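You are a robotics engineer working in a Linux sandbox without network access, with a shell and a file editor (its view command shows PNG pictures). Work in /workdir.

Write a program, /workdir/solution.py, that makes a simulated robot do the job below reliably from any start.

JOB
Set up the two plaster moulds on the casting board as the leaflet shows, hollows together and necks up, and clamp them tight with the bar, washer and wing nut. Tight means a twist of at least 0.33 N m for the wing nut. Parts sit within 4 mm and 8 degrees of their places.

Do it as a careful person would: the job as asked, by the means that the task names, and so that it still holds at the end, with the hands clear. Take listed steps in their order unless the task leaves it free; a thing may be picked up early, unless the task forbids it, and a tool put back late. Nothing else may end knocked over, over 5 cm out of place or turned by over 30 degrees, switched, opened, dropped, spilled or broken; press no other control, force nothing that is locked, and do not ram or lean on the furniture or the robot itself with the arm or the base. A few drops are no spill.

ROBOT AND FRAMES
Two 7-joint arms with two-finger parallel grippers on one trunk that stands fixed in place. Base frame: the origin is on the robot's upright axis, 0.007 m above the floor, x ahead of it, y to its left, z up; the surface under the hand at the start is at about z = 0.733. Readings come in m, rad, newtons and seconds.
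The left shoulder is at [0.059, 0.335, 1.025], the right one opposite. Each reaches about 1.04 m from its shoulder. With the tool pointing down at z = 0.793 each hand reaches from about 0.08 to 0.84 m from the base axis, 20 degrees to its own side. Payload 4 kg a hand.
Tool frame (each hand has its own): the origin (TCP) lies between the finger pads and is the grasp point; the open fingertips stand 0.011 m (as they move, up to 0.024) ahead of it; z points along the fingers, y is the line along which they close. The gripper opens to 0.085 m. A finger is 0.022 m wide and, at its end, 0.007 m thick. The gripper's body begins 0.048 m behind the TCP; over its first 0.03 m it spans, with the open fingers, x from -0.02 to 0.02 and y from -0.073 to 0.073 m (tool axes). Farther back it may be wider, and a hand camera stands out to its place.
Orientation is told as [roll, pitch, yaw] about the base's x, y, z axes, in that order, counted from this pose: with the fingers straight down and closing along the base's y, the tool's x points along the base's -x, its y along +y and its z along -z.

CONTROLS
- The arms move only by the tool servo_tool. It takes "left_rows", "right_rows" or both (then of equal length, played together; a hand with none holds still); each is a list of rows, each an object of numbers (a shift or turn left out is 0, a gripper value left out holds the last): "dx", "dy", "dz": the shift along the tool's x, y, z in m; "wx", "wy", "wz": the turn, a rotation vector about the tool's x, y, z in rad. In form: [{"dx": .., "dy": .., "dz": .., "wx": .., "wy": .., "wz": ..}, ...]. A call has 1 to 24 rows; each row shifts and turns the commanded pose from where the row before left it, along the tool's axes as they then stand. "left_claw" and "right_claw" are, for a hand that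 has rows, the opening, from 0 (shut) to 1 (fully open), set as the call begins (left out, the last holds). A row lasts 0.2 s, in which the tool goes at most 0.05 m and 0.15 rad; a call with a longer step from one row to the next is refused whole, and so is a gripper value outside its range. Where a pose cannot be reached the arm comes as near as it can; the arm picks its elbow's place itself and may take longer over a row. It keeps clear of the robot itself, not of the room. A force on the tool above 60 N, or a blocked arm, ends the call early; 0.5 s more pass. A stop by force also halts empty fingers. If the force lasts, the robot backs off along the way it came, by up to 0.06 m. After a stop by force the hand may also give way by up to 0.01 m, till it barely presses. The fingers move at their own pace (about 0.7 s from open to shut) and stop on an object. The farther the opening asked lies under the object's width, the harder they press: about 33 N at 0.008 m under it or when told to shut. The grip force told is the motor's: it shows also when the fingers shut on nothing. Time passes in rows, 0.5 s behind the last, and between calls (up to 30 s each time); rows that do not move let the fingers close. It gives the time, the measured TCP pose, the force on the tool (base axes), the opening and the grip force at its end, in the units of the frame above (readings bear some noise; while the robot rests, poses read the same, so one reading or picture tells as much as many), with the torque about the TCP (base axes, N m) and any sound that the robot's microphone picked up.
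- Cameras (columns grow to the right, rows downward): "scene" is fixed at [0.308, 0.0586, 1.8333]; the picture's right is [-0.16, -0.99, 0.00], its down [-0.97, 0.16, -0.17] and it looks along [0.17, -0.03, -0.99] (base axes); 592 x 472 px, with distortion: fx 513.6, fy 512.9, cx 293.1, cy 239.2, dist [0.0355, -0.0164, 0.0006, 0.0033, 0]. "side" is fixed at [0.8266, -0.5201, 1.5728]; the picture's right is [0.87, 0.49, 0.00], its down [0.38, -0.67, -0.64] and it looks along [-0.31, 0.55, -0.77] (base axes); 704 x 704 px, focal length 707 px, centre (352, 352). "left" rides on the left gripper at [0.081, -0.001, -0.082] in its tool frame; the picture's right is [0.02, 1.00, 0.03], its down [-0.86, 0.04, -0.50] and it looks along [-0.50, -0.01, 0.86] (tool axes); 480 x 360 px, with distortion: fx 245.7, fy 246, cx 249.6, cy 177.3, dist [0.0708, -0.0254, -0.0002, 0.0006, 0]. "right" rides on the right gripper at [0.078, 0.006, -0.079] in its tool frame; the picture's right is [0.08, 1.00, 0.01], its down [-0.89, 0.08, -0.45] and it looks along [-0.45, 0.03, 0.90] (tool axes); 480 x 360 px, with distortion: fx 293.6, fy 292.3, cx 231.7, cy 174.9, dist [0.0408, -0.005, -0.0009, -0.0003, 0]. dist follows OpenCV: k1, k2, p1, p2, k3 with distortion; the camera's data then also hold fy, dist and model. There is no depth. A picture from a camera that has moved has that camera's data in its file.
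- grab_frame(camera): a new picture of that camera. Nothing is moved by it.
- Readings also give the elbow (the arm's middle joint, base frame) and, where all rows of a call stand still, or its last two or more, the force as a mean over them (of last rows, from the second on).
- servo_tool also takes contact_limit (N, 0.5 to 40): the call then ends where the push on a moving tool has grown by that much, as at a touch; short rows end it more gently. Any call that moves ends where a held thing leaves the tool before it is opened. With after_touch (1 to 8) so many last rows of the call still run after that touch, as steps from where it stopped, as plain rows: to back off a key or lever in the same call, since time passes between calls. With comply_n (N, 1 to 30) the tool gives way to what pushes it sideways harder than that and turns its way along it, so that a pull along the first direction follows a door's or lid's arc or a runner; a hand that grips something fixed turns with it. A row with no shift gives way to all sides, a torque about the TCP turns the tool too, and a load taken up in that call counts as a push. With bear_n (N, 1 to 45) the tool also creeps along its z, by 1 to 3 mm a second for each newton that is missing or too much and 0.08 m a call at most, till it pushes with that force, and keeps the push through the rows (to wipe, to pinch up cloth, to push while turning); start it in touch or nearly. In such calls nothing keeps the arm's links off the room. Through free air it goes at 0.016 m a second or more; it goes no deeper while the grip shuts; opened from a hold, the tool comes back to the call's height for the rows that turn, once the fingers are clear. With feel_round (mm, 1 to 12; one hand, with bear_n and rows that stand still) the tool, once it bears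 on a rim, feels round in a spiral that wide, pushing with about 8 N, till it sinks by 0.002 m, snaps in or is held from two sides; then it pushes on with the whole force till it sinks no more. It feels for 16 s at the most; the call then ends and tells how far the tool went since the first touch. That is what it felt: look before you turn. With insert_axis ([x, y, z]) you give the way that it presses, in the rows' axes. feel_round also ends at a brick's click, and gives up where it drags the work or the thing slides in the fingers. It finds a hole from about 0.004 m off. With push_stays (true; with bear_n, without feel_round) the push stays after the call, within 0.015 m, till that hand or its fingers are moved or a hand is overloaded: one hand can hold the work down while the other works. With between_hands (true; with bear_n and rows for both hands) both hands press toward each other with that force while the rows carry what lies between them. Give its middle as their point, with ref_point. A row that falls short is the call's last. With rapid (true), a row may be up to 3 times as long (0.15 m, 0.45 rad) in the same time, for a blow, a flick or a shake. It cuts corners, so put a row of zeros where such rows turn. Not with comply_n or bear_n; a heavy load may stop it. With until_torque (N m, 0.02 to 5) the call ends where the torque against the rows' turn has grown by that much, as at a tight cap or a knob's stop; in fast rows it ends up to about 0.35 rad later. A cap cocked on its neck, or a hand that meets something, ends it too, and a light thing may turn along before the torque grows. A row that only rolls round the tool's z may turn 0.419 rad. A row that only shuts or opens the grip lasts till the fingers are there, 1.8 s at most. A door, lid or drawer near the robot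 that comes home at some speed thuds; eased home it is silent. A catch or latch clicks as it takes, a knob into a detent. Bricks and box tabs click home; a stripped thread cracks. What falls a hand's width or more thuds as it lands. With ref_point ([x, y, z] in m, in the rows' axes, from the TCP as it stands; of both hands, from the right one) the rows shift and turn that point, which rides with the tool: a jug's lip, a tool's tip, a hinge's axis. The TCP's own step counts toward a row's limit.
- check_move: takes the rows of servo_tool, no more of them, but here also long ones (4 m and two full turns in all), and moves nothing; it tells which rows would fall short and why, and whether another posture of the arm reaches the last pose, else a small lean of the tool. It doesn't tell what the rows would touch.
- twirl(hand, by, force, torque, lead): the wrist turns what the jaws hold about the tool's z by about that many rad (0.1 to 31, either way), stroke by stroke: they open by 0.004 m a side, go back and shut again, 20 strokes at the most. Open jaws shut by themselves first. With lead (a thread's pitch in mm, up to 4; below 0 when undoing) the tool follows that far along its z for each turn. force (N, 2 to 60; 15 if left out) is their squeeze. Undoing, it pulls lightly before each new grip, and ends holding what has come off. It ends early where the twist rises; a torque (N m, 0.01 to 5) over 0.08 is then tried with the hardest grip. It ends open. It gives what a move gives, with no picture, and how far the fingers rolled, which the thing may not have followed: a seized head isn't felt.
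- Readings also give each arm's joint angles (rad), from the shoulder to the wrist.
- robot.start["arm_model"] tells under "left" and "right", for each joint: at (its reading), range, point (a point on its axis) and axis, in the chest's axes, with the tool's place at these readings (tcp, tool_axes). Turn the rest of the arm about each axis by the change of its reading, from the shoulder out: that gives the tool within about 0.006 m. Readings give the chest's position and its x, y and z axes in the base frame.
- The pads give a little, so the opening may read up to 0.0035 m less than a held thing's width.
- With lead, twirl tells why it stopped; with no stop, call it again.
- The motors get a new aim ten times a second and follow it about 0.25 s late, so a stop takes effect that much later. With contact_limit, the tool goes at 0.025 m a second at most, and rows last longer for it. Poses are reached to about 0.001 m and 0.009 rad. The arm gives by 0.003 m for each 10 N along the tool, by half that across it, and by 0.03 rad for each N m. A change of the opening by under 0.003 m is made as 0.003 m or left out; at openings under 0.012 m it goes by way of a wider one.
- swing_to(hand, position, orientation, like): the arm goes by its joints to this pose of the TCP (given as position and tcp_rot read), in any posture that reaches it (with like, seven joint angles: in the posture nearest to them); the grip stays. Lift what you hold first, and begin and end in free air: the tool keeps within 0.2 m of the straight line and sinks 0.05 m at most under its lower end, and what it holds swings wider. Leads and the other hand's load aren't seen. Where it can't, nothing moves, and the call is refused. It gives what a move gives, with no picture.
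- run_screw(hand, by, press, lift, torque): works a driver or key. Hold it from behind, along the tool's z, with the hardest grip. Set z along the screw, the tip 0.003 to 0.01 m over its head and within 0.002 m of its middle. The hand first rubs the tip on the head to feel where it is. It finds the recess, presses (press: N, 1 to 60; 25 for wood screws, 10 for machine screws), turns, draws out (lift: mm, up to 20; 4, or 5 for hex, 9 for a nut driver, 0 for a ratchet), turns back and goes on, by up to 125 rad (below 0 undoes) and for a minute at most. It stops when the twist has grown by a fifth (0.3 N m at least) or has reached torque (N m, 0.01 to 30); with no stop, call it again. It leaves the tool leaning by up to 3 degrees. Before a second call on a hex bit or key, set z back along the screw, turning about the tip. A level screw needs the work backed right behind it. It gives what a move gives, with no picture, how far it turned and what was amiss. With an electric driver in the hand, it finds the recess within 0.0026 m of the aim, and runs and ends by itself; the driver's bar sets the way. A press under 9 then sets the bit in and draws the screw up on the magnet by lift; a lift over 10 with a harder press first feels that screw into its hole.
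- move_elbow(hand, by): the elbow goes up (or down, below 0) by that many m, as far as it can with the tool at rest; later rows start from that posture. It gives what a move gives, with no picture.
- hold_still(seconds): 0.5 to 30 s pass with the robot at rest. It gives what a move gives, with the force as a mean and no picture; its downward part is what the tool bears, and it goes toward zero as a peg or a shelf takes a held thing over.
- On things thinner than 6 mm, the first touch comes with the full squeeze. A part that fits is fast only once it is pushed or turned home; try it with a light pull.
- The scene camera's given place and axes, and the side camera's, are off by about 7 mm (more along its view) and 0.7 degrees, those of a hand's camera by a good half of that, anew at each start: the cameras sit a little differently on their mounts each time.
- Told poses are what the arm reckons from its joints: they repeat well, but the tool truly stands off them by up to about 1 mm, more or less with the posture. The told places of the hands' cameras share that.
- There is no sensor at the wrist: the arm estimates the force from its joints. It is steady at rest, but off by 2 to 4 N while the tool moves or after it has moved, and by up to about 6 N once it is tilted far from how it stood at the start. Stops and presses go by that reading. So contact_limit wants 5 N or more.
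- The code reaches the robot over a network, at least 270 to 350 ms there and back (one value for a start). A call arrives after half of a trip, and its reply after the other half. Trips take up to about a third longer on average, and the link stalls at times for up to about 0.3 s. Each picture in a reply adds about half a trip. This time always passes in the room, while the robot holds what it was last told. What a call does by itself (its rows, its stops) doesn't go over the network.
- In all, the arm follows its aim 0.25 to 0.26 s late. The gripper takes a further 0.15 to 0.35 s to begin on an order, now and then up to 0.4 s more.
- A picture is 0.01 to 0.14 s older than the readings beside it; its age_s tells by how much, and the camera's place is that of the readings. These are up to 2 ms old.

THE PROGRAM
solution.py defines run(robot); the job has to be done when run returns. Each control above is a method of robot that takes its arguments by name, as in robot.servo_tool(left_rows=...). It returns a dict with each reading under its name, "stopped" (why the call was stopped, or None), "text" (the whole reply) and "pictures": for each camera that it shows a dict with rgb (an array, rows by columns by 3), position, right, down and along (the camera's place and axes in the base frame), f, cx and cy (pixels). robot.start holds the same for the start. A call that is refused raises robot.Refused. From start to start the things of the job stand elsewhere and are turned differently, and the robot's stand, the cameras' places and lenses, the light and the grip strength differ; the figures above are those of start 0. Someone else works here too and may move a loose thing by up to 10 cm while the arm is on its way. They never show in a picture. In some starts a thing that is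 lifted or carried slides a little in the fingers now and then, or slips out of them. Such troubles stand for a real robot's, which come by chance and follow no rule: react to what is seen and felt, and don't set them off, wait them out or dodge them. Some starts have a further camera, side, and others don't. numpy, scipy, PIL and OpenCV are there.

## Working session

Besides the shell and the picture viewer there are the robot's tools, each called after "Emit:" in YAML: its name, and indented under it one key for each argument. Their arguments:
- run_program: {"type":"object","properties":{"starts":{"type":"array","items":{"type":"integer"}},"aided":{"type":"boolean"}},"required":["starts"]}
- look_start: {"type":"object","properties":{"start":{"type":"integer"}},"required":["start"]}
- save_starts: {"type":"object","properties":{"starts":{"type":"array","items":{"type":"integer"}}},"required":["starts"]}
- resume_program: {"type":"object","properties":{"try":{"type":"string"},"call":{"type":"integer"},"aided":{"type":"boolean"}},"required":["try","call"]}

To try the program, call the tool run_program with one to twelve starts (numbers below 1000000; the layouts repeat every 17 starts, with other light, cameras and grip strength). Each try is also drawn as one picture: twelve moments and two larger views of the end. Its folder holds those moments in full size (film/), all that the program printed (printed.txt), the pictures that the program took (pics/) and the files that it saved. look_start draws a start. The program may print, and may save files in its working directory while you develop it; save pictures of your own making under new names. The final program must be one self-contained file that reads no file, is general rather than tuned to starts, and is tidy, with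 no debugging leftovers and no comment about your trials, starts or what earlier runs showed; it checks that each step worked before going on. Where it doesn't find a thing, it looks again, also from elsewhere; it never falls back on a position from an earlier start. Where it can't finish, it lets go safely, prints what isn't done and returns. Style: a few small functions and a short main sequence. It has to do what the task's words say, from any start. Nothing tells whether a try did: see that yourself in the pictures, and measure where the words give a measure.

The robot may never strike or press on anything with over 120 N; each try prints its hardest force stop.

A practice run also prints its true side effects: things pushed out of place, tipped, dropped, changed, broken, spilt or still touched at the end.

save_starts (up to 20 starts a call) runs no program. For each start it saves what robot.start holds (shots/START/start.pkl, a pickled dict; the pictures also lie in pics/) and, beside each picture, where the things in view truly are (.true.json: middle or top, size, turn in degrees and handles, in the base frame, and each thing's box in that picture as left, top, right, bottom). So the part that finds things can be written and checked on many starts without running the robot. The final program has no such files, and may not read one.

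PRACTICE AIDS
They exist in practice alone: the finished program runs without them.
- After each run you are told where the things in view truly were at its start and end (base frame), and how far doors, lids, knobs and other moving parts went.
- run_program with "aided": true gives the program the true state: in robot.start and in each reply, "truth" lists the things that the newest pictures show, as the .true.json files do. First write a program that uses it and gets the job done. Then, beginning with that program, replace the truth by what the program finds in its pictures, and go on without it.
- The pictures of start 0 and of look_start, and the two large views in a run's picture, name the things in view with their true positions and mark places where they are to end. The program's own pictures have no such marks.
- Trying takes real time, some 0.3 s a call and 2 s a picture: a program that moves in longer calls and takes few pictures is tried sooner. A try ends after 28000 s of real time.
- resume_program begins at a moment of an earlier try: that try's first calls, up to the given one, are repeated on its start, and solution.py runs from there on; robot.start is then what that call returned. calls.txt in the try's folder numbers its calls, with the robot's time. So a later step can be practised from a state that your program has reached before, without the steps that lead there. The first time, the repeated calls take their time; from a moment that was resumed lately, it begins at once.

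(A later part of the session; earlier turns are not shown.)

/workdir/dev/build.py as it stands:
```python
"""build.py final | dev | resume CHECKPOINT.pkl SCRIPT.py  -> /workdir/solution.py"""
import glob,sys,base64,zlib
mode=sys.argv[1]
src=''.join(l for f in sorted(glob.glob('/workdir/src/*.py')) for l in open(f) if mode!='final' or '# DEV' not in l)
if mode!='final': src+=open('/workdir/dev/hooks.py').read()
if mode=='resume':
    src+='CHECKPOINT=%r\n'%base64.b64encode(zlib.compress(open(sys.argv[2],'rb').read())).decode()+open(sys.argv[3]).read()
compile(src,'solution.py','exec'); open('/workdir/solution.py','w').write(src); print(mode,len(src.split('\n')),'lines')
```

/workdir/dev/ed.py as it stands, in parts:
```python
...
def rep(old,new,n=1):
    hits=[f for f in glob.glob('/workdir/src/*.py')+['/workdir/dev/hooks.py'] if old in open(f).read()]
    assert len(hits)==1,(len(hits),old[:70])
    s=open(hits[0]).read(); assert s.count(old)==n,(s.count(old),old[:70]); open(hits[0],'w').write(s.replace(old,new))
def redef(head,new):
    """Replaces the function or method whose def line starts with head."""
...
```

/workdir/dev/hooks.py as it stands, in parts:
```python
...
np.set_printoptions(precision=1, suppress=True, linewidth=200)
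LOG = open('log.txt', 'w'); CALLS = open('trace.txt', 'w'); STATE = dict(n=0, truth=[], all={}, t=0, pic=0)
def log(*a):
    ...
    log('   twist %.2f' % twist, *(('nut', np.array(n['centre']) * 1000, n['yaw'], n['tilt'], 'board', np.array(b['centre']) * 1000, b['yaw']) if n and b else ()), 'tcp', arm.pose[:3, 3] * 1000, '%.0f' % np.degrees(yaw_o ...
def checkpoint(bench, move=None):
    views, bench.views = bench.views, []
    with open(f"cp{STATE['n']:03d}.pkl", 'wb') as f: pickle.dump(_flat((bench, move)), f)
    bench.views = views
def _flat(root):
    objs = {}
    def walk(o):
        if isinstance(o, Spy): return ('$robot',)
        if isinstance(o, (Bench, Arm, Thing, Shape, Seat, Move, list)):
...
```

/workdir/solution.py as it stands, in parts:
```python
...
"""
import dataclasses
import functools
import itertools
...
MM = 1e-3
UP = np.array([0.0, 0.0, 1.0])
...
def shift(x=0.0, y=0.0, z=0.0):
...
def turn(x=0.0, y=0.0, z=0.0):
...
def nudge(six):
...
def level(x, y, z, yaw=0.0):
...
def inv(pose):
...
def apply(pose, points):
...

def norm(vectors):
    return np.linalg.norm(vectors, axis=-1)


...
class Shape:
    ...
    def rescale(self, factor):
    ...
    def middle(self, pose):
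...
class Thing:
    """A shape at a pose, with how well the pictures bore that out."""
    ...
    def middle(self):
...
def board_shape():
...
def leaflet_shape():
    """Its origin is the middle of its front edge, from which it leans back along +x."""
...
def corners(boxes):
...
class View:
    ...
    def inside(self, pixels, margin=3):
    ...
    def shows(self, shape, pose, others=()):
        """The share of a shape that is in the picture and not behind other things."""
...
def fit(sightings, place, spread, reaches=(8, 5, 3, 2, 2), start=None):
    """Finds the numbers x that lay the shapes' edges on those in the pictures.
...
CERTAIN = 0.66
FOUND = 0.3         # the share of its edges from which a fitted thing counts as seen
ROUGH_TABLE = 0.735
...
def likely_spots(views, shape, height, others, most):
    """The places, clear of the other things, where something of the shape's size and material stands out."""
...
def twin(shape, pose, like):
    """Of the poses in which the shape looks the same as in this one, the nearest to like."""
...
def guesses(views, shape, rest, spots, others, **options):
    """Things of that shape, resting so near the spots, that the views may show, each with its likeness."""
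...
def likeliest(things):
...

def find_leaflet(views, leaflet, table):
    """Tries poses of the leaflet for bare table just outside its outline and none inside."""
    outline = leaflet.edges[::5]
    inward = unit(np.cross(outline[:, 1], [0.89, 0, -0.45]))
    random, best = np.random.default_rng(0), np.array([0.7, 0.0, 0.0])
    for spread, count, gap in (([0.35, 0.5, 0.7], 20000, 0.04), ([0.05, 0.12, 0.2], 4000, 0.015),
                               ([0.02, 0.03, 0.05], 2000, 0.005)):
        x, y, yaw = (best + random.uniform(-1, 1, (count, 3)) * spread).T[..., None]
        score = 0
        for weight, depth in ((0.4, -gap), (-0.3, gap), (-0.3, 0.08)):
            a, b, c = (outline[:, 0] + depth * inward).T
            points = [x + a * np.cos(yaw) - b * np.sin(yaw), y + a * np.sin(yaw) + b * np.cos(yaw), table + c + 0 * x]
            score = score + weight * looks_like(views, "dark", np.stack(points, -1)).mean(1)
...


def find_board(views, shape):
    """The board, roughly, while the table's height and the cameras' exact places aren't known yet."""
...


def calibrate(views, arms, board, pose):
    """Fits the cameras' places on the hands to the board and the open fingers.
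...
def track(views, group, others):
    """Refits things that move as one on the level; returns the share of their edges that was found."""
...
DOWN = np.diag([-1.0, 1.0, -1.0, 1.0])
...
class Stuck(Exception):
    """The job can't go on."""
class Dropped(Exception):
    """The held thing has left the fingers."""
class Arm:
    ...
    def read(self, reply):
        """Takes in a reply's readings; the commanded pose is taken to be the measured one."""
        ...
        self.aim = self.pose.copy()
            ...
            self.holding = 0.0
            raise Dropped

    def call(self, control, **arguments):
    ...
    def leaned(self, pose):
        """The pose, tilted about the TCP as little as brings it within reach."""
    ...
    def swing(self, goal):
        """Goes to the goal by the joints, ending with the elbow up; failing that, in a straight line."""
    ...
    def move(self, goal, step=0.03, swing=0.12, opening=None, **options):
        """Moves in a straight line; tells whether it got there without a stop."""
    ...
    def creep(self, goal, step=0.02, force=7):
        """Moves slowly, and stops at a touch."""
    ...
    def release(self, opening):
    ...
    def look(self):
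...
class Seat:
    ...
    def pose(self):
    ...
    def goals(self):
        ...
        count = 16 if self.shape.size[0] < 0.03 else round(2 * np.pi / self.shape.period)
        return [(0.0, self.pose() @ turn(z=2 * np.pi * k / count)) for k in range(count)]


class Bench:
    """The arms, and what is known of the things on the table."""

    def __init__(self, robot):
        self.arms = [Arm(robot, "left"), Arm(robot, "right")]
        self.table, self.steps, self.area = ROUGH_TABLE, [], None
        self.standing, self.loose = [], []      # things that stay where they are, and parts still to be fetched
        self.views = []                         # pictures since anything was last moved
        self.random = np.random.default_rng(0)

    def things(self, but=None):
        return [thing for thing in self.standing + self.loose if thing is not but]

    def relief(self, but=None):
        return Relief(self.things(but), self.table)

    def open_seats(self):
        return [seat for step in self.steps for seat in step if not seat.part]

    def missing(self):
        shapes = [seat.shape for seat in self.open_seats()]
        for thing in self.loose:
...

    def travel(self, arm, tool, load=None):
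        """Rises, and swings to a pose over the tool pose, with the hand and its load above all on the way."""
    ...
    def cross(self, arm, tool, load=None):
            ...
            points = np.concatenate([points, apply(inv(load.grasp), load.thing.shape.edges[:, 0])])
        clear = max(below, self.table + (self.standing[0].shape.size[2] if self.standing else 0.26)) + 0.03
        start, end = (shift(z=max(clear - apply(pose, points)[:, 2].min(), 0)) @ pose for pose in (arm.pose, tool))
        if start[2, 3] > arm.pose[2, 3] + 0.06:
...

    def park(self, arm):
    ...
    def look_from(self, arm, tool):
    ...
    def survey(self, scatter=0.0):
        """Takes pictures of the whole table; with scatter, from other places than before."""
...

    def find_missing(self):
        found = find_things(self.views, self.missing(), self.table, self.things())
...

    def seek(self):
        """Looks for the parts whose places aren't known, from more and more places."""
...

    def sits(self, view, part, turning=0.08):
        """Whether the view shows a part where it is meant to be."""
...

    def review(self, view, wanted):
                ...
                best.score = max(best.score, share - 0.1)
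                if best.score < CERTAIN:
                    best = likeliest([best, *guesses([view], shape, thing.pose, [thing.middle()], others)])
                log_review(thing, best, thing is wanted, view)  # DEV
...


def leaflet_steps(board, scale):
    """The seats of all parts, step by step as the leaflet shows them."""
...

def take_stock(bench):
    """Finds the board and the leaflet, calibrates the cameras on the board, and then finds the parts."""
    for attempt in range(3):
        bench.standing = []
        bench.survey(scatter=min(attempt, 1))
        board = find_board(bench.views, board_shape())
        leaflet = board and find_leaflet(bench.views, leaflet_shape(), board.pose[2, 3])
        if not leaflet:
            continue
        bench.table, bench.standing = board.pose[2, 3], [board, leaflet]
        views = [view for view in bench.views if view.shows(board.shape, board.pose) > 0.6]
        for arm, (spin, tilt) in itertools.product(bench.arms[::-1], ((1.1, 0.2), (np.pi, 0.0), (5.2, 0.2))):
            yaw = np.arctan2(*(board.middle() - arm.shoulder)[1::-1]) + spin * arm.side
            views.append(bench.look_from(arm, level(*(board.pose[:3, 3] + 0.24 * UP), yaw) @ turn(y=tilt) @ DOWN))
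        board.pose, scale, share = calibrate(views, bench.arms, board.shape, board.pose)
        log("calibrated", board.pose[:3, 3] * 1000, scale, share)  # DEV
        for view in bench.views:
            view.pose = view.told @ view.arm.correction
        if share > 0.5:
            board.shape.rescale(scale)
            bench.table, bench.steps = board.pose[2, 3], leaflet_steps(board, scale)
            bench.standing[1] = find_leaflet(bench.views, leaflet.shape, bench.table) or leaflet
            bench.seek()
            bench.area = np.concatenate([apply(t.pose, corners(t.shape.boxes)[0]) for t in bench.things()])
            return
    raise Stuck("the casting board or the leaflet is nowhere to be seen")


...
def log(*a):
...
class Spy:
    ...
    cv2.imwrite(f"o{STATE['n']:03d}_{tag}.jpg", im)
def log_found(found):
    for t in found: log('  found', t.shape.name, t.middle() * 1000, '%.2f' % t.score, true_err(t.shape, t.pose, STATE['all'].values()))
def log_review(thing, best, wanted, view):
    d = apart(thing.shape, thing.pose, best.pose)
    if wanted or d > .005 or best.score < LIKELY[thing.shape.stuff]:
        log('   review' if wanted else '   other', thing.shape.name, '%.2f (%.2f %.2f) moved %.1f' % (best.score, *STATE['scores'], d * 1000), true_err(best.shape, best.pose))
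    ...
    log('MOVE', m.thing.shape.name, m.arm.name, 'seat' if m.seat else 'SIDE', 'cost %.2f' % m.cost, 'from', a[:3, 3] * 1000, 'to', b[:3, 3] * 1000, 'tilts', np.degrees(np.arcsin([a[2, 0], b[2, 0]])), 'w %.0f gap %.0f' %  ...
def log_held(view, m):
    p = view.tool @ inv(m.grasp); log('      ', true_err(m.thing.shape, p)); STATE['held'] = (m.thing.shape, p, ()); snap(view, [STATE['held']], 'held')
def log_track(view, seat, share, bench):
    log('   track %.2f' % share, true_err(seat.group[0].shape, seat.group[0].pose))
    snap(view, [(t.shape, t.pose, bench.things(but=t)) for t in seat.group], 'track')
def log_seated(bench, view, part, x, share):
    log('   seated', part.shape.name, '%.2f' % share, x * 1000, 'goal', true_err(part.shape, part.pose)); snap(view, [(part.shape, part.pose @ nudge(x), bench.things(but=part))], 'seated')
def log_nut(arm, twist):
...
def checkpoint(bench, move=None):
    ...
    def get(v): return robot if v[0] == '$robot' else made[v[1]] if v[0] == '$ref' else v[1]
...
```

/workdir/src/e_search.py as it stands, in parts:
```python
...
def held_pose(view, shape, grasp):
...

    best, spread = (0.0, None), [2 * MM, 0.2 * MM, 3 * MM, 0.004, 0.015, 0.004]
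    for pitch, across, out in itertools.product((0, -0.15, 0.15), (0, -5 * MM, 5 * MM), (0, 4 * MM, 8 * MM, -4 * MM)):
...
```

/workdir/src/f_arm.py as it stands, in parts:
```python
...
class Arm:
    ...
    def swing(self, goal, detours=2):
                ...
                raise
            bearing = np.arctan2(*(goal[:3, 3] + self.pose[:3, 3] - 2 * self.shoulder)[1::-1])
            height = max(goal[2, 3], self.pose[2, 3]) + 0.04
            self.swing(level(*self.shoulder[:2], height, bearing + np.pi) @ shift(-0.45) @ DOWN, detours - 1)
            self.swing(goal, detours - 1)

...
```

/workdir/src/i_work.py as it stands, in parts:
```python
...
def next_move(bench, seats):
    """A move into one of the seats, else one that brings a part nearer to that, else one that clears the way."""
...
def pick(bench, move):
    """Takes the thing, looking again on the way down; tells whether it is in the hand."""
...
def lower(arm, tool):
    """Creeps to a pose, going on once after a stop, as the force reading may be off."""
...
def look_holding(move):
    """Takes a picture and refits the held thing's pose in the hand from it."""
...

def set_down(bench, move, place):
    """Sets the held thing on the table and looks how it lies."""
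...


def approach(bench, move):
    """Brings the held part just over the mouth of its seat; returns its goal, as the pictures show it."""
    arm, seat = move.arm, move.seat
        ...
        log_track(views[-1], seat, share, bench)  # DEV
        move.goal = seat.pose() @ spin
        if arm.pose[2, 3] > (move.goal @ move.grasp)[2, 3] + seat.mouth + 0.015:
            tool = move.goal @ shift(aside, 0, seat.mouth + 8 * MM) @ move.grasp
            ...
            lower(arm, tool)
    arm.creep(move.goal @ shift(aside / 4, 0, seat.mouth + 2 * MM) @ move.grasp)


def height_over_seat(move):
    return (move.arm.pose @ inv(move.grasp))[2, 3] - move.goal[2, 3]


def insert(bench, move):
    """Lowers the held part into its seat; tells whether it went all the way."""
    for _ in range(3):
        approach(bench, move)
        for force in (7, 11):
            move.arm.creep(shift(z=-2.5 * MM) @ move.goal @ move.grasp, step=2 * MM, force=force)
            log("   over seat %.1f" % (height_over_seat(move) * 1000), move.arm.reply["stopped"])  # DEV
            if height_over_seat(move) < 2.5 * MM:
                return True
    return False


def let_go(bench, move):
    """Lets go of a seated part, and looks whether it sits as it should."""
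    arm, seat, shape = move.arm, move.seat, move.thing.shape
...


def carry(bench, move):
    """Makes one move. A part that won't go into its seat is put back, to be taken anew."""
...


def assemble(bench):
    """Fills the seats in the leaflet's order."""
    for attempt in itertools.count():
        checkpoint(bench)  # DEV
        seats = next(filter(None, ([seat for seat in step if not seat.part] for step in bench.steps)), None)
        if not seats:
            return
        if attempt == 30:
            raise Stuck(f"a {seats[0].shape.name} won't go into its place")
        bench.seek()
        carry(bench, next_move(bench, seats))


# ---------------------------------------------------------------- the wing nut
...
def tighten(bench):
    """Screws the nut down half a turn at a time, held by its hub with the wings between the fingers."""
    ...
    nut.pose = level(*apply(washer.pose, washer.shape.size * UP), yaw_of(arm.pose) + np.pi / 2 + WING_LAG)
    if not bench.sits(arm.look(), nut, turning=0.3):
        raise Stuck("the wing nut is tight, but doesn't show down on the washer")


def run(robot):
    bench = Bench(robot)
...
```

```bash
cd /workdir && cat > /tmp/e3.py <<'E'
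import sys; sys.path.insert(0,'/workdir/dev')
from ed import *
rep("import dataclasses\n","import contextlib\nimport dataclasses\n")
rep('''        return [(0.0, self.pose() @ turn(z=2 * np.pi * k / count)) for k in range(count)]
''','''        return [(0.0, self.pose() @ turn(z=2 * np.pi * k / count)) for k in range(count)]

    def fill(self, pose):
        self.part = Thing(self.shape, twin(self.shape, pose, self.pose()))
        self.joins.append(self.part)

    def vacate(self):
        self.joins.remove(self.part)
        self.part = None
''')
rep('''        self.standing, self.loose = [], []      # things that stay where they are, and parts still to be fetched
        self.views = []                         # pictures since anything was last moved
''','''        self.board = self.leaflet = None
        self.loose = []     # parts still to be fetched
        self.views = []     # pictures since anything was last moved
''')
redef("    def things(",'''
    def things(self, but=None):
        seated = [seat.part for step in self.steps for seat in step]
        return [thing for thing in (self.board, self.leaflet, *seated, *self.loose) if thing and thing is not but]
''')
redef("    def open_seats(",'''
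    def next_seats(self):
        """The open seats of the first step that isn't done."""
        return next(filter(None, ([seat for seat in step if not seat.part] for step in self.steps)), [])
''')
rep("[seat.shape for seat in self.open_seats()]","[seat.shape for step in self.steps for seat in step if not seat.part]")
rep("""        clear = max(below, self.table + (self.standing[0].shape.size[2] if self.standing else 0.26)) + 0.03
""","""        sag = 0.03 if max(arm.pose[2, 2], tool[2, 2]) < -0.9 else 0.06
        clear = max(below, self.table + (self.board.shape.size[2] if self.leaflet else 0.26)) + sag
""")
rep('''    def find_missing(self):''','''    def look_round(self):
        """Takes pictures of the board from three sides with each hand."""
        for arm, (spin, tilt) in itertools.product(self.arms[::-1], ((1.1, 0.2), (np.pi, 0.0), (5.2, 0.2))):
            yaw = bearing(self.board.middle() - arm.shoulder) + spin * arm.side
            self.look_from(arm, level(*(self.board.pose[:3, 3] + 0.24 * UP), yaw) @ turn(y=tilt) @ DOWN)
        return self.views[-6:]

    def find_missing(self):''')
rep('''def norm(vectors):''','''def bearing(vector):
    return np.arctan2(vector[1], vector[0])


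def norm(vectors):''')
rep('''            bearing = np.arctan2(*(goal[:3, 3] + self.pose[:3, 3] - 2 * self.shoulder)[1::-1])
            height = max(goal[2, 3], self.pose[2, 3]) + 0.04
            self.swing(level(*self.shoulder[:2], height, bearing + np.pi) @ shift(-0.45) @ DOWN, detours - 1)
''','''            yaw = bearing(2 * self.shoulder - goal[:3, 3] - self.pose[:3, 3])
            height = max(goal[2, 3], self.pose[2, 3]) + 0.04
            self.swing(level(*self.shoulder[:2], height, yaw) @ shift(-0.45) @ DOWN, detours - 1)
''')
redef("    def sits(",'''
    def sits(self, views, part, turning=0.08):
        """Whether the views show a part where it is meant to be."""
        sightings = [(view, part.shape, self.things(but=part)) for view in views]
        spread = [2 * MM, 2 * MM, 0.3 * MM, 0.02, 0.02, turning if part.shape.period else 1e-4]
        x, share = fit(sightings, lambda x: [part.pose @ nudge(x)] * len(views), spread)
        log_seated(self, views, part, x, share)  # DEV
        return share > FOUND and norm(x[:3]) < 3.5 * MM and norm(x[3:5]) < 0.08 and abs(x[5]) < turning

    def inspect(self):
        """After a mishap, looks anew where the board stands and whether the latest parts are in their seats."""
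        board, views = self.board, self.look_round()
        if track(views, [board], self.things()) <= FOUND:
            self.views = views
            self.survey()
            found = find_board(self.views, board.shape, [self.table], rise=0.5 * MM)
            if not found:
                raise Stuck("the casting board is nowhere to be seen")
            change = twin(board.shape, found.pose, board.pose) @ inv(board.pose)
            for thing in set(self.things(but=self.leaflet)) - set(self.loose):
                thing.pose = change @ thing.pose
            views = self.look_round()
        for seat in [seat for step in self.steps for seat in step if seat.part][:-5:-1]:
            if not self.sits(views, seat.part):
                seat.vacate()
''')
redef("def find_board(",'''
def find_board(views, shape, heights, rise):
    """The board, standing within about rise of one of the heights."""
    spots = likely_spots(views, shape, np.mean(heights) + 0.02, (), 5)
    best = likeliest(thing for height in heights
                     for thing in guesses(views, shape, shift(z=height), spots, (), rise=rise, reaches=(8, 6, 4, 3)))
    return best if best and best.score > 0.25 else None
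''')
rep("                if best.score < CERTAIN:\n","                if best.score < CERTAIN or thing is wanted:\n")
redef("def take_stock(",'''
def take_stock(bench):
    """Finds the board and the leaflet, calibrates the cameras on the board, and then finds the parts."""
    for attempt in range(3):
        bench.views, bench.leaflet = [], None
        bench.survey(scatter=min(attempt, 1))
        board = bench.board = find_board(bench.views, board_shape(), ROUGH_TABLE + np.array([-0.012, 0.012]), 0.02)
        bench.leaflet = board and find_leaflet(bench.views, board.pose[2, 3])
        if not bench.leaflet:
            continue
        bench.table = board.pose[2, 3]
        views = [view for view in bench.views if view.shows(board.shape, board.pose) > 0.6] + bench.look_round()
        board.pose, scale, share = calibrate(views, bench.arms, board.shape, board.pose)
        log("calibrated", board.pose[:3, 3] * 1000, scale, share)  # DEV
        for view in bench.views:
            view.pose = view.told @ view.arm.correction
        if share > 0.5:
            board.shape.rescale(scale)
            bench.table, bench.steps = board.pose[2, 3], leaflet_steps(board, scale)
            bench.leaflet = find_leaflet(bench.views, bench.table) or bench.leaflet
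            bench.seek()
            bench.area = np.concatenate([apply(t.pose, corners(t.shape.boxes)[0]) for t in bench.things()])
            return
        for arm in bench.arms:
            arm.correction = np.eye(4)
    raise Stuck("the casting board or the leaflet is nowhere to be seen")
''')
rep('''def find_leaflet(views, leaflet, table):
    """Tries poses of the leaflet for bare table just outside its outline and none inside."""
''','''def find_leaflet(views, table):
    """Tries poses of the leaflet for bare table just outside its outline and none inside."""
    leaflet = leaflet_shape()
''')
redef("def set_down(",'''
def height_over(move, place):
    return (move.arm.pose @ inv(move.grasp))[2, 3] - place[2, 3]


def let_go(bench, move):
    move.arm.release(move.width + 0.012)
    move.arm.move(move.arm.leaned(shift(z=0.06) @ move.arm.pose), step=0.015)
    bench.views = [move.arm.look()]


def set_down(bench, move, places):
    """Sets the held thing on the table, at the first of the places where it gets all the way down."""
    for place in places:
        bench.travel(move.arm, place @ move.grasp, move)
        look_holding(move)
        if lower(move.arm, shift(z=8 * MM) @ place @ move.grasp):
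            move.arm.creep(place @ move.grasp, step=2 * MM)
        if height_over(move, place) < 0.012:
            return let_go(bench, move)
    raise Stuck(f"the {move.thing.shape.name} can't be set down")
''')
rep('''    """Brings the held part just over the mouth of its seat; returns its goal, as the pictures show it."""''',
'''    """Brings the held part just over the mouth of its seat; tells whether the pictures showed the seat."""''')
rep('''        move.goal = seat.pose() @ spin
''','''        if share < 0.8 * FOUND:
            return False
        move.goal = seat.pose() @ spin
''')
rep('''seat.mouth + 2 * MM) @ move.grasp)
''','''seat.mouth + 2 * MM) @ move.grasp)
    return True
''')
redef("def height_over_seat(","")
redef("def insert(",'''
def insert(bench, move):
    """Lowers the held part into its seat; tells whether it went all the way."""
    for _ in range(3):
        if not approach(bench, move):
            break
        for force in (7, 11):
            move.arm.creep(shift(z=-2.5 * MM) @ move.goal @ move.grasp, step=2 * MM, force=force)
            log("   over seat %.1f" % (height_over(move, move.goal) * 1000), move.arm.reply["stopped"])  # DEV
            if height_over(move, move.goal) < 2.5 * MM:
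                return True
    return False
''')
s=open('/workdir/src/i_work.py').read()
a=s.index('def let_go(bench, move):\n    """Lets go of a seated'); b=s.index('def carry(')
open('/workdir/src/i_work.py','w').write(s[:a]+s[b:])
redef("def carry(",'''
def deliver(bench, move):
    """Brings the held thing to its goal. A part that won't go into its seat is put back, to be taken anew."""
    if not move.seat:
        set_down(bench, move, [move.goal, move.thing.pose])
    elif insert(bench, move):
        let_go(bench, move)
        move.seat.fill(move.goal)
        if not bench.sits(bench.views, move.seat.part):
            bench.inspect()
    else:
        set_down(bench, move, [move.thing.pose])
        bench.inspect()


def carry(bench, move):
    """Makes one move; if the thing falls near its seat, looks what has become of the moulds."""
    try:
        if pick(bench, move):
            deliver(bench, move)
    except Dropped:
        log("DROPPED")  # DEV
        near = norm(move.arm.pose[:2, 3] - move.goal[:2, 3]) < 0.18
        bench.look_from(move.arm, move.arm.pose)
        if move.seat and near:
            move.seat.fill(move.goal)
            bench.inspect()
''')
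redef("def assemble(",'''
def assemble(bench):
    """Fills the seats in the leaflet's order."""
    tries = collections.Counter()
    while seats := bench.next_seats():
        checkpoint(bench)  # DEV
        name = seats[0].shape.name
        tries[name] += 1
        if tries[name] > 20:
            raise Stuck(f"a {name} won't go into its place")
        bench.seek()
        carry(bench, next_move(bench, seats))
''')
rep("import contextlib\n","import collections\nimport contextlib\n")
rep("bench.sits(arm.look(), nut, turning=0.3)","bench.sits([arm.look()], nut, turning=0.3)")
redef("def run(",'''
def withdraw(bench, arm):
    """Lowers whatever the hand still holds till it rests, lets go, and parks."""
    with contextlib.suppress(Dropped):
        if arm.holding:
            arm.creep(shift(z=bench.table - arm.pose[2, 3]) @ arm.pose)
    arm.release(arm.opening + 0.02)
    with contextlib.suppress(arm.robot.Refused):
        bench.park(arm)


def run(robot):
    bench = Bench(robot)
    try:
        take_stock(bench)
        assemble(bench)
        tighten(bench)
        print("Done: both moulds are set up and clamped tight.")
    except (Stuck, Dropped, robot.Refused) as reason:
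        left = [seat.shape.name for step in bench.steps for seat in step if not seat.part]
        print(f"Not done, as {reason}. Still to do: {', '.join([*left, 'tightening'] if bench.steps else ['all'])}.")
    finally:
        for arm in sorted(bench.arms, key=lambda arm: -arm.holding):
            withdraw(bench, arm)
''')
rep("            raise Dropped\n",'            raise Dropped("a part has left the fingers")\n')
rep("""def log_seated(bench, view, part, x, share):
    log('   seated', part""","""def log_seated(bench, views, part, x, share):
    view = views[-1]
    log('   seated' if len(views) == 1 else '   inspected', part""")
rep("def log_held(view, m):\n","def log_held(view, m):\n    keep('held', view, shape=m.thing.shape.name, size=m.thing.shape.size, grasp=STATE.get('prior'), fitted=m.grasp)\n")
rep("def log_found(found):","""def keep(kind, view, **k):
    with open('kept.pkl', 'ab') as f: pickle.dump(dict(k, kind=kind, n=STATE['n'], truth=STATE['truth'], view={a: b for a, b in vars(view).items() if a not in ('tone', 'maps', 'arm')}), f)
def log_found(found):""")
rep("    best, spread = (0.0, None), [2","    STATE['prior'] = grasp  # DEV\n    best, spread = (0.0, None), [2")
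rep("    if wanted or d > .005","    if wanted: keep('review', view, shape=thing.shape.name, size=thing.shape.size, pose=thing.pose, fitted=best.pose)\n    if wanted or d > .005")
E
python3 /tmp/e3.py; cat /tmp/parts.txt; python3 dev/build.py dev; grep -n "standing\b" src/*.py; python3 --version; python3 -m pyflakes solution.py 2>&1 | head
```

```text
1 [0.67 0.33 0.14] sc 0.12% q0.75 11 b0.95 f0.90 f0.89 c0.87 c0.86 h0.82 h0.81 h0.78 h0.74 n0.74 w0.58 5 18s
15 [ 0.16 -0.07 -1.35] sc 0.53% q0.75 11 b0.92 c0.86 h0.82 c0.80(!3 1) h0.77 h0.75 f0.74 h0.74 f0.66 n0.58 w0.55 4 20s
18 [-0.3   0.04  0.15] sc 0.11% q0.76 11 b0.94 f0.88 f0.84 h0.87 c0.85 h0.84 c0.84 h0.83 h0.80 n0.71 w0.72 5 18s
dev 1550 lines
src/e_search.py:226:    """The board, standing within about rise of one of the heights."""
Python 3.13.15
python3.13: No module named pyflakes
```

```bash
cd /workdir && cat > /tmp/e4.py <<'E'
import sys; sys.path.insert(0,'/workdir/dev')
from ed import *
redef("def carry(",'''
def carry(bench, move):
    """Makes one move. A thing that falls over the board may have gone into its seat, or have upset the moulds."""
    try:
        if pick(bench, move):
            deliver(bench, move)
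    except Dropped:
        log("DROPPED")  # DEV
        where = move.arm.pose @ inv(move.grasp)
        bench.look_from(move.arm, move.arm.pose)
        if move.seat and norm(where[:2, 3] - move.goal[:2, 3]) < 0.01:
            move.seat.fill(move.goal)
        if np.all(np.abs(inv(bench.board.pose) @ where)[:2, 3] < bench.board.shape.size[:2] / 2 + 0.02):
            bench.inspect()
''')
rep("def checkpoint(bench, move=None):\n","""def checkpoint(bench, move=None):
    done = [s for st in bench.steps for s in st if s.part]
    if PROBE and len(done) in (1, 3, 5, 7, 9, 10) and len(done) != STATE.get('probed'):
        STATE['probed'] = len(done); old = list(bench.views); views = bench.look_round(); bench.views = old
        log('probe board %.2f' % fit([(v, bench.board.shape, bench.things(but=bench.board)) for v in views], lambda x: [bench.board.pose @ level(*x)] * 6, [.003, .003, 5e-5, .03])[1])
        for s in done[-4:]: log('probe present', bench.sits(views, s.part))
        for s in bench.next_seats(): log('probe absent', bench.sits(views, Thing(s.shape, s.pose())))
""")
rep("LOG = open(","PROBE = True\nLOG = open(")
E
python3 /tmp/e4.py; python3 dev/build.py dev; sleep 200; cat /tmp/parts.txt
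```

```text
dev 1558 lines
1 [0.67 0.33 0.14] sc 0.12% q0.75 11 b0.95 f0.90 f0.89 c0.87 c0.86 h0.82 h0.81 h0.78 h0.74 n0.74 w0.58 5 18s
15 [ 0.16 -0.07 -1.35] sc 0.53% q0.75 11 b0.92 c0.86 h0.82 c0.80(!3 1) h0.77 h0.75 f0.74 h0.74 f0.66 n0.58 w0.55 4 20s
18 [-0.3   0.04  0.15] sc 0.11% q0.76 11 b0.94 f0.88 f0.84 h0.87 c0.85 h0.84 c0.84 h0.83 h0.80 n0.71 w0.72 5 18s
27 [-0.28  0.23 -0.17] sc 0.01% q0.76 11 b0.93 f0.87 f0.80 c0.82 c0.81 h0.83 h0.83 h0.79 h0.80 n0.69 w0.56 6 17s
3 [ 0.18 -0.1  -0.6 ] sc 0.39% q0.73 11 b0.90 f0.92 f0.89 h0.85 c0.84 h0.84 h0.85 c0.82 h0.81 n0.66 w0.56 5 17s
5 [-0.54 -0.95 -0.06] sc 0.22% q0.78 11 b0.92 f0.89 f0.87 c0.87 h0.83 c0.83 h0.77 h0.79 h0.75 n0.76 w0.82 4 18s
11 [-0.07  0.57 -0.23] sc 0.15% q0.78 11 b0.97 f0.92 f0.84 c0.85 h0.82 c0.77 h0.65 h0.64 h0.59 n0.75 w0.67 5 26s
16 [-0.91  0.54 -1.1 ] sc 0.34% q0.75 11 b0.93 f0.89 f0.87 h0.84 c0.84 h0.84 h0.80 c0.83 h0.79 n0.74 w0.58 5 17s
23 [-0.2  -0.3  -0.46] sc 0.07% q0.78 11 b0.94 f0.91 f0.89 c0.87 c0.80 h0.77 h0.78 h0.79 h0.74 n0.74 w0.51 6 17s
31 [-0.23  0.45  0.64] sc -0.06% q0.71 11 b0.96 c0.88 h0.86 f0.86 c0.86 h0.85 h0.82 f0.78 h0.75 n0.71 w0.70 4 16s
8 [-0.  -0.  -0.1] sc 0.08% q0.79 11 b0.95 h0.85 f0.84 h0.84 c0.83 f0.80 h0.80 c0.76 h0.76 n0.73 w0.59 5 16s
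9 [ 0.56 -0.29  0.14] sc 0.37% q0.76 11 b0.94 f0.91 f0.89 c0.88 c0.86 h0.84 h0.79 h0.76 h0.76 n0.79 w0.78 5 16s
```

Emit:
run_program:
  starts: [8,9,11,12,13,14,15,16]
  aided: true

```text
start 8: the program ran to its end; ended at 1280 s after 483 calls; force stops 0; side effects: none; picture: runs/019_start8/film.png
truly, at the start (base frame, m): casting board middle [0.543, 0.103, 0.828], turned -104.0 degrees; mould foot middle [0.607, 0.263, 0.758], turned -32.0 degrees; mould collar middle [0.649, -0.112, 0.762], turned 172.0 degrees; mould half middle [0.691, 0.24, 0.786], turned -149.0 degrees; mould half middle [0.502, 0.391, 0.786], turned -159.0 degrees; mould foot middle [0.673, -0.279, 0.758], turned 138.0 degrees; mould collar middle [0.469, 0.275, 0.762], turned -126.0 degrees; mould half middle [0.716, 0.141, 0.786], turned 3.0 degrees; mould half middle [0.525, -0.093, 0.786], turned -63.0 degrees; clamp bar middle [0.427, -0.047, 0.753], turned -66.0 degrees; thrust washer middle [0.397, 0.164, 0.75], turned -3.0 degrees; wing nut middle [0.527, -0.241, 0.752], turned -19.0 degrees
truly, at the end (base frame, m): casting board middle [0.546, 0.103, 0.828], turned -106.0 degrees; mould foot middle [0.564, 0.162, 0.777], turned -106.0 degrees; mould collar middle [0.529, 0.042, 0.866], turned 75.0 degrees; mould half middle [0.525, 0.026, 0.819], turned -106.0 degrees; mould half middle [0.569, 0.178, 0.819], turned 74.0 degrees; mould foot middle [0.529, 0.043, 0.777], turned 74.0 degrees; mould collar middle [0.564, 0.161, 0.866], turned -106.0 degrees; mould half middle [0.559, 0.144, 0.819], turned -106.0 degrees; mould half middle [0.534, 0.06, 0.819], turned 75.0 degrees; clamp bar middle [0.546, 0.102, 0.881], turned -106.0 degrees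; thrust washer middle [0.547, 0.102, 0.891], turned 71.0 degrees; wing nut middle [0.546, 0.103, 0.907], turned 87.0 degrees
Done: both moulds are set up and clamped tight.

start 9: the program ran to its end; ended at 1381 s after 523 calls; force stops 0; side effects: none; picture: runs/019_start9/film.png
truly, at the start (base frame, m): casting board middle [0.481, 0.02, 0.833], turned -120.0 degrees; mould foot middle [0.409, -0.252, 0.757], turned -97.0 degrees; mould collar middle [0.625, 0.23, 0.762], turned -2.0 degrees; mould half middle [0.521, 0.251, 0.787], turned -77.0 degrees; mould half middle [0.559, 0.406, 0.787], turned 147.0 degrees; mould foot middle [0.643, 0.007, 0.757], turned 25.0 degrees; mould collar middle [0.329, 0.27, 0.762], turned 92.0 degrees; mould half middle [0.646, -0.231, 0.787], turned -43.0 degrees; mould half middle [0.547, -0.174, 0.787], turned -134.0 degrees; clamp bar middle [0.311, -0.08, 0.751], turned -98.0 degrees; thrust washer middle [0.296, 0.137, 0.749], turned -129.0 degrees; wing nut middle [0.642, 0.108, 0.751], turned 125.0 degrees; leaflet middle [0.814, 0.026, 0.877], turned -89.0 degrees
truly, at the end (base frame, m): casting board middle [0.481, 0.02, 0.833], turned -120.0 degrees; mould foot middle [0.515, 0.077, 0.778], turned -120.0 degrees; mould collar middle [0.448, -0.036, 0.874], turned 60.0 degrees; mould half middle [0.505, 0.062, 0.824], turned -120.0 degrees; mould half middle [0.524, 0.095, 0.824], turned 60.0 degrees; mould foot middle [0.448, -0.038, 0.777], turned 60.0 degrees; mould collar middle [0.514, 0.079, 0.874], turned 60.0 degrees; mould half middle [0.438, -0.053, 0.824], turned -120.0 degrees; mould half middle [0.457, -0.021, 0.824], turned 60.0 degrees; clamp bar middle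 [0.48, 0.02, 0.89], turned -120.0 degrees; thrust washer middle [0.481, 0.02, 0.901], turned -70.0 degrees; wing nut middle [0.481, 0.02, 0.918], turned -117.0 degrees; number twelve tile middle [0.417, -0.873, 0.772], turned -86.0 degrees
Done: both moulds are set up and clamped tight.

start 11: the program ran to its end; ended at 1515 s after 543 calls; force stops 0; side effects: none; picture: runs/019_start11/film.png
truly, at the start (base frame, m): casting board middle [0.477, -0.018, 0.833], turned -81.0 degrees; mould foot middle [0.605, 0.084, 0.757], turned 56.0 degrees; mould collar middle [0.352, 0.242, 0.762], turned -52.0 degrees; mould half middle [0.46, 0.386, 0.787], turned 34.0 degrees; mould half middle [0.493, 0.264, 0.787], turned 78.0 degrees; mould foot middle [0.276, -0.343, 0.757], turned -110.0 degrees; mould collar middle [0.45, -0.364, 0.762], turned 57.0 degrees; mould half middle [0.432, -0.22, 0.787], turned -75.0 degrees; mould half middle [0.58, -0.323, 0.787], turned -68.0 degrees; clamp bar middle [0.333, -0.064, 0.751], turned 89.0 degrees; thrust washer middle [0.428, 0.157, 0.749], turned 89.0 degrees; wing nut middle [0.264, 0.031, 0.751], turned -86.0 degrees; leaflet middle [0.784, 0.012, 0.877], turned -91.0 degrees
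truly, at the end (base frame, m): casting board middle [0.478, -0.017, 0.833], turned -81.0 degrees; mould foot middle [0.488, -0.084, 0.778], turned 98.0 degrees; mould collar middle [0.488, -0.085, 0.876], turned -81.0 degrees; mould half middle [0.485, -0.065, 0.824], turned 99.0 degrees; mould half middle [0.491, -0.103, 0.824], turned -81.0 degrees; mould foot middle [0.468, 0.049, 0.777], turned -81.0 degrees; mould collar middle [0.468, 0.048, 0.875], turned 99.0 degrees; mould half middle [0.466, 0.068, 0.824], turned 99.0 degrees; mould half middle [0.472, 0.029, 0.824], turned -81.0 degrees; clamp bar middle [0.478, -0.018, 0.891], turned 99.0 degrees; thrust washer middle [0.477, -0.017, 0.903], turned -172.0 degrees; wing nut middle [0.478, -0.017, 0.919], turned 98.0 degrees
Done: both moulds are set up and clamped tight.

start 12: the program ran to its end; ended at 1631 s after 591 calls; force stops 0; side effects: none; picture: runs/019_start12/film.png
truly, at the start (base frame, m): casting board middle [0.576, 0.069, 0.837], turned -89.0 degrees; mould foot middle [0.48, -0.153, 0.761], turned 108.0 degrees; mould collar middle [0.528, 0.483, 0.766], turned 120.0 degrees; mould half middle [0.708, 0.199, 0.791], turned 98.0 degrees; mould half middle [0.533, 0.299, 0.791], turned 62.0 degrees; mould foot middle [0.428, -0.298, 0.761], turned -75.0 degrees; mould collar middle [0.407, 0.366, 0.766], turned 43.0 degrees; mould half middle [0.656, -0.302, 0.791], turned -31.0 degrees; mould half middle [0.658, -0.197, 0.791], turned 90.0 degrees; clamp bar middle [0.388, -0.027, 0.755], turned -89.0 degrees; thrust washer middle [0.372, 0.17, 0.752], turned 21.0 degrees; wing nut middle [0.555, -0.134, 0.755], turned -81.0 degrees
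truly, at the end (base frame, m): casting board middle [0.579, 0.062, 0.837], turned -91.0 degrees; mould foot middle [0.578, -0.004, 0.781], turned 89.0 degrees; mould collar middle [0.58, 0.13, 0.88], turned 89.0 degrees; mould half middle [0.581, 0.111, 0.828], turned -91.0 degrees; mould half middle [0.581, 0.149, 0.828], turned 90.0 degrees; mould foot middle [0.58, 0.13, 0.781], turned -91.0 degrees; mould collar middle [0.579, -0.005, 0.879], turned 89.0 degrees; mould half middle [0.579, -0.024, 0.828], turned -91.0 degrees; mould half middle [0.579, 0.015, 0.828], turned 89.0 degrees; clamp bar middle [0.58, 0.061, 0.895], turned -90.0 degrees; thrust washer middle [0.579, 0.061, 0.907], turned 159.0 degrees; wing nut middle [0.579, 0.062, 0.924], turned 128.0 degrees
Done: both moulds are set up and clamped tight.

start 13: the program ran to its end; ended at 1425 s after 511 calls; force stops 0; side effects: none; picture: runs/019_start13/film.png
truly, at the start (base frame, m): casting board middle [0.534, 0.138, 0.811], turned -83.0 degrees; mould foot middle [0.441, 0.347, 0.742], turned -114.0 degrees; mould collar middle [0.664, 0.194, 0.746], turned 2.0 degrees; mould half middle [0.323, 0.322, 0.77], turned 54.0 degrees; mould half middle [0.453, 0.489, 0.77], turned -106.0 degrees; mould foot middle [0.703, -0.234, 0.742], turned -82.0 degrees; mould collar middle [0.571, -0.205, 0.746], turned -89.0 degrees; mould half middle [0.657, 0.1, 0.77], turned -72.0 degrees; mould half middle [0.43, -0.128, 0.77], turned 97.0 degrees; clamp bar middle [0.382, 0.185, 0.737], turned 137.0 degrees; thrust washer middle [0.504, 0.308, 0.734], turned 86.0 degrees; wing nut middle [0.409, 0.02, 0.737], turned 99.0 degrees
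truly, at the end (base frame, m): casting board middle [0.535, 0.138, 0.811], turned -83.0 degrees; mould foot middle [0.543, 0.077, 0.761], turned -82.0 degrees; mould collar middle [0.543, 0.076, 0.85], turned 99.0 degrees; mould half middle [0.529, 0.181, 0.803], turned -83.0 degrees; mould half middle [0.546, 0.059, 0.803], turned -82.0 degrees; mould foot middle [0.527, 0.198, 0.76], turned -83.0 degrees; mould collar middle [0.527, 0.198, 0.849], turned -82.0 degrees; mould half middle [0.541, 0.094, 0.803], turned 98.0 degrees; mould half middle [0.525, 0.215, 0.803], turned 97.0 degrees; clamp bar middle [0.535, 0.137, 0.864], turned 97.0 degrees; thrust washer middle [0.534, 0.137, 0.874], turned -176.0 degrees; wing nut middle [0.535, 0.138, 0.889], turned -71.0 degrees; number twelve tile middle [0.532, -0.8, 0.758], turned -81.0 degrees
Done: both moulds are set up and clamped tight.

start 14: the program ran to its end; ended at 1403 s after 508 calls; force stops 0; side effects: none; picture: runs/019_start14/film.png
truly, at the start (base frame, m): casting board middle [0.596, 0.059, 0.837], turned 104.0 degrees; mould foot middle [0.447, 0.191, 0.758], turned -144.0 degrees; mould collar middle [0.39, -0.202, 0.762], turned -70.0 degrees; mould half middle [0.734, 0.09, 0.789], turned -4.0 degrees; mould half middle [0.536, 0.307, 0.789], turned -92.0 degrees; mould foot middle [0.727, 0.285, 0.758], turned 168.0 degrees; mould collar middle [0.435, -0.426, 0.762], turned -152.0 degrees; mould half middle [0.518, -0.251, 0.789], turned -9.0 degrees; mould half middle [0.641, -0.306, 0.789], turned -164.0 degrees; clamp bar middle [0.392, 0.015, 0.751], turned -88.0 degrees; thrust washer middle [0.615, -0.112, 0.749], turned 166.0 degrees; wing nut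 middle [0.716, -0.192, 0.751], turned 171.0 degrees; leaflet middle [0.901, 0.015, 0.877], turned -88.0 degrees
truly, at the end (base frame, m): casting board middle [0.596, 0.059, 0.837], turned 104.0 degrees; mould foot middle [0.613, -0.009, 0.779], turned -76.0 degrees; mould collar middle [0.579, 0.127, 0.881], turned -75.0 degrees; mould half middle [0.584, 0.108, 0.827], turned -75.0 degrees; mould half middle [0.574, 0.146, 0.827], turned 105.0 degrees; mould foot middle [0.579, 0.127, 0.779], turned -75.0 degrees; mould collar middle [0.613, -0.01, 0.881], turned -76.0 degrees; mould half middle [0.618, -0.029, 0.827], turned -76.0 degrees; mould half middle [0.609, 0.01, 0.827], turned 104.0 degrees; clamp bar middle [0.596, 0.058, 0.897], turned -77.0 degrees; thrust washer middle [0.596, 0.059, 0.909], turned 67.0 degrees; wing nut middle [0.596, 0.059, 0.926], turned 87.0 degrees
Done: both moulds are set up and clamped tight.

start 15: the program ran to its end; ended at 1322 s after 480 calls; force stops 0; side effects: none; picture: runs/019_start15/film.png
truly, at the start (base frame, m): casting board middle [0.337, 0.053, 0.823], turned 95.0 degrees; mould foot middle [0.532, 0.381, 0.749], turned 127.0 degrees; mould collar middle [0.372, -0.301, 0.753], turned 163.0 degrees; mould half middle [0.609, 0.195, 0.778], turned -55.0 degrees; mould half middle [0.515, -0.026, 0.778], turned 105.0 degrees; mould foot middle [0.36, 0.245, 0.749], turned -49.0 degrees; mould collar middle [0.586, -0.391, 0.753], turned 173.0 degrees; mould half middle [0.372, -0.178, 0.778], turned -75.0 degrees; mould half middle [0.489, -0.22, 0.778], turned 80.0 degrees; clamp bar middle [0.276, -0.229, 0.743], turned -93.0 degrees; thrust washer middle [0.524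, 0.233, 0.74], turned -140.0 degrees; wing nut middle [0.479, -0.296, 0.743], turned -44.0 degrees; leaflet middle [0.796, -0.094, 0.869], turned -96.0 degrees
truly, at the end (base frame, m): casting board middle [0.338, 0.053, 0.823], turned 95.0 degrees; mould foot middle [0.333, 0.117, 0.768], turned 95.0 degrees; mould collar middle [0.333, 0.117, 0.864], turned 95.0 degrees; mould half middle [0.345, -0.032, 0.814], turned -86.0 degrees; mould half middle [0.335, 0.098, 0.814], turned -85.0 degrees; mould foot middle [0.343, -0.012, 0.768], turned -85.0 degrees; mould collar middle [0.344, -0.013, 0.864], turned 94.0 degrees; mould half middle [0.342, 0.006, 0.814], turned 95.0 degrees; mould half middle [0.332, 0.136, 0.814], turned 95.0 degrees; clamp bar middle [0.338, 0.052, 0.879], turned -86.0 degrees; thrust washer middle [0.338, 0.053, 0.89], turned -46.0 degrees; wing nut middle [0.338, 0.052, 0.906], turned -36.0 degrees
Done: both moulds are set up and clamped tight.

start 16: the program ran to its end; ended at 214 s after 71 calls; force stops 0; side effects: none; picture: runs/019_start16/film.png
truly, at the start (base frame, m): casting board middle [0.548, 0.09, 0.824], turned -101.0 degrees; mould foot middle [0.487, -0.395, 0.746], turned -45.0 degrees; mould collar middle [0.59, 0.412, 0.751], turned -179.0 degrees; mould half middle [0.675, 0.351, 0.777], turned -58.0 degrees; mould half middle [0.562, 0.286, 0.777], turned -124.0 degrees; mould foot middle [0.482, -0.098, 0.746], turned 173.0 degrees; mould collar middle [0.456, 0.298, 0.751], turned 128.0 degrees; mould half middle [0.384, -0.159, 0.777], turned -171.0 degrees; mould half middle [0.612, -0.375, 0.777], turned 12.0 degrees; clamp bar middle [0.401, 0.117, 0.74], turned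 -82.0 degrees; thrust washer middle [0.613, -0.232, 0.737], turned -80.0 degrees; wing nut middle [0.335, -0.263, 0.74], turned -117.0 degrees; leaflet middle [0.792, 0.077, 0.865], turned -100.0 degrees
truly, at the end (base frame, m): casting board middle [0.608, 0.075, 0.824], turned -100.0 degrees; mould foot middle [0.487, -0.395, 0.746], turned -45.0 degrees; mould collar middle [0.59, 0.412, 0.751], turned -179.0 degrees; mould half middle [0.675, 0.351, 0.777], turned -58.0 degrees; mould half middle [0.562, 0.286, 0.777], turned -124.0 degrees; mould foot middle [0.482, -0.098, 0.746], turned 173.0 degrees; mould collar middle [0.456, 0.298, 0.751], turned 128.0 degrees; mould half middle [0.384, -0.159, 0.777], turned -171.0 degrees; mould half middle [0.612, -0.375, 0.777], turned 12.0 degrees; clamp bar middle [0.401, 0.117, 0.74], turned -82.0 degrees; thrust washer middle [0.613, -0.232, 0.737], turned -80.0 degrees; wing nut middle [0.335, -0.263, 0.74], turned -117.0 degrees; number twelve tile middle [0.35, -0.856, 0.761], turned -92.0 degrees; number thirteen tile middle [0.437, -0.894, 0.761], turned -96.0 degrees
Not done, as the casting board or the leaflet is nowhere to be seen. Still to do: all.
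```

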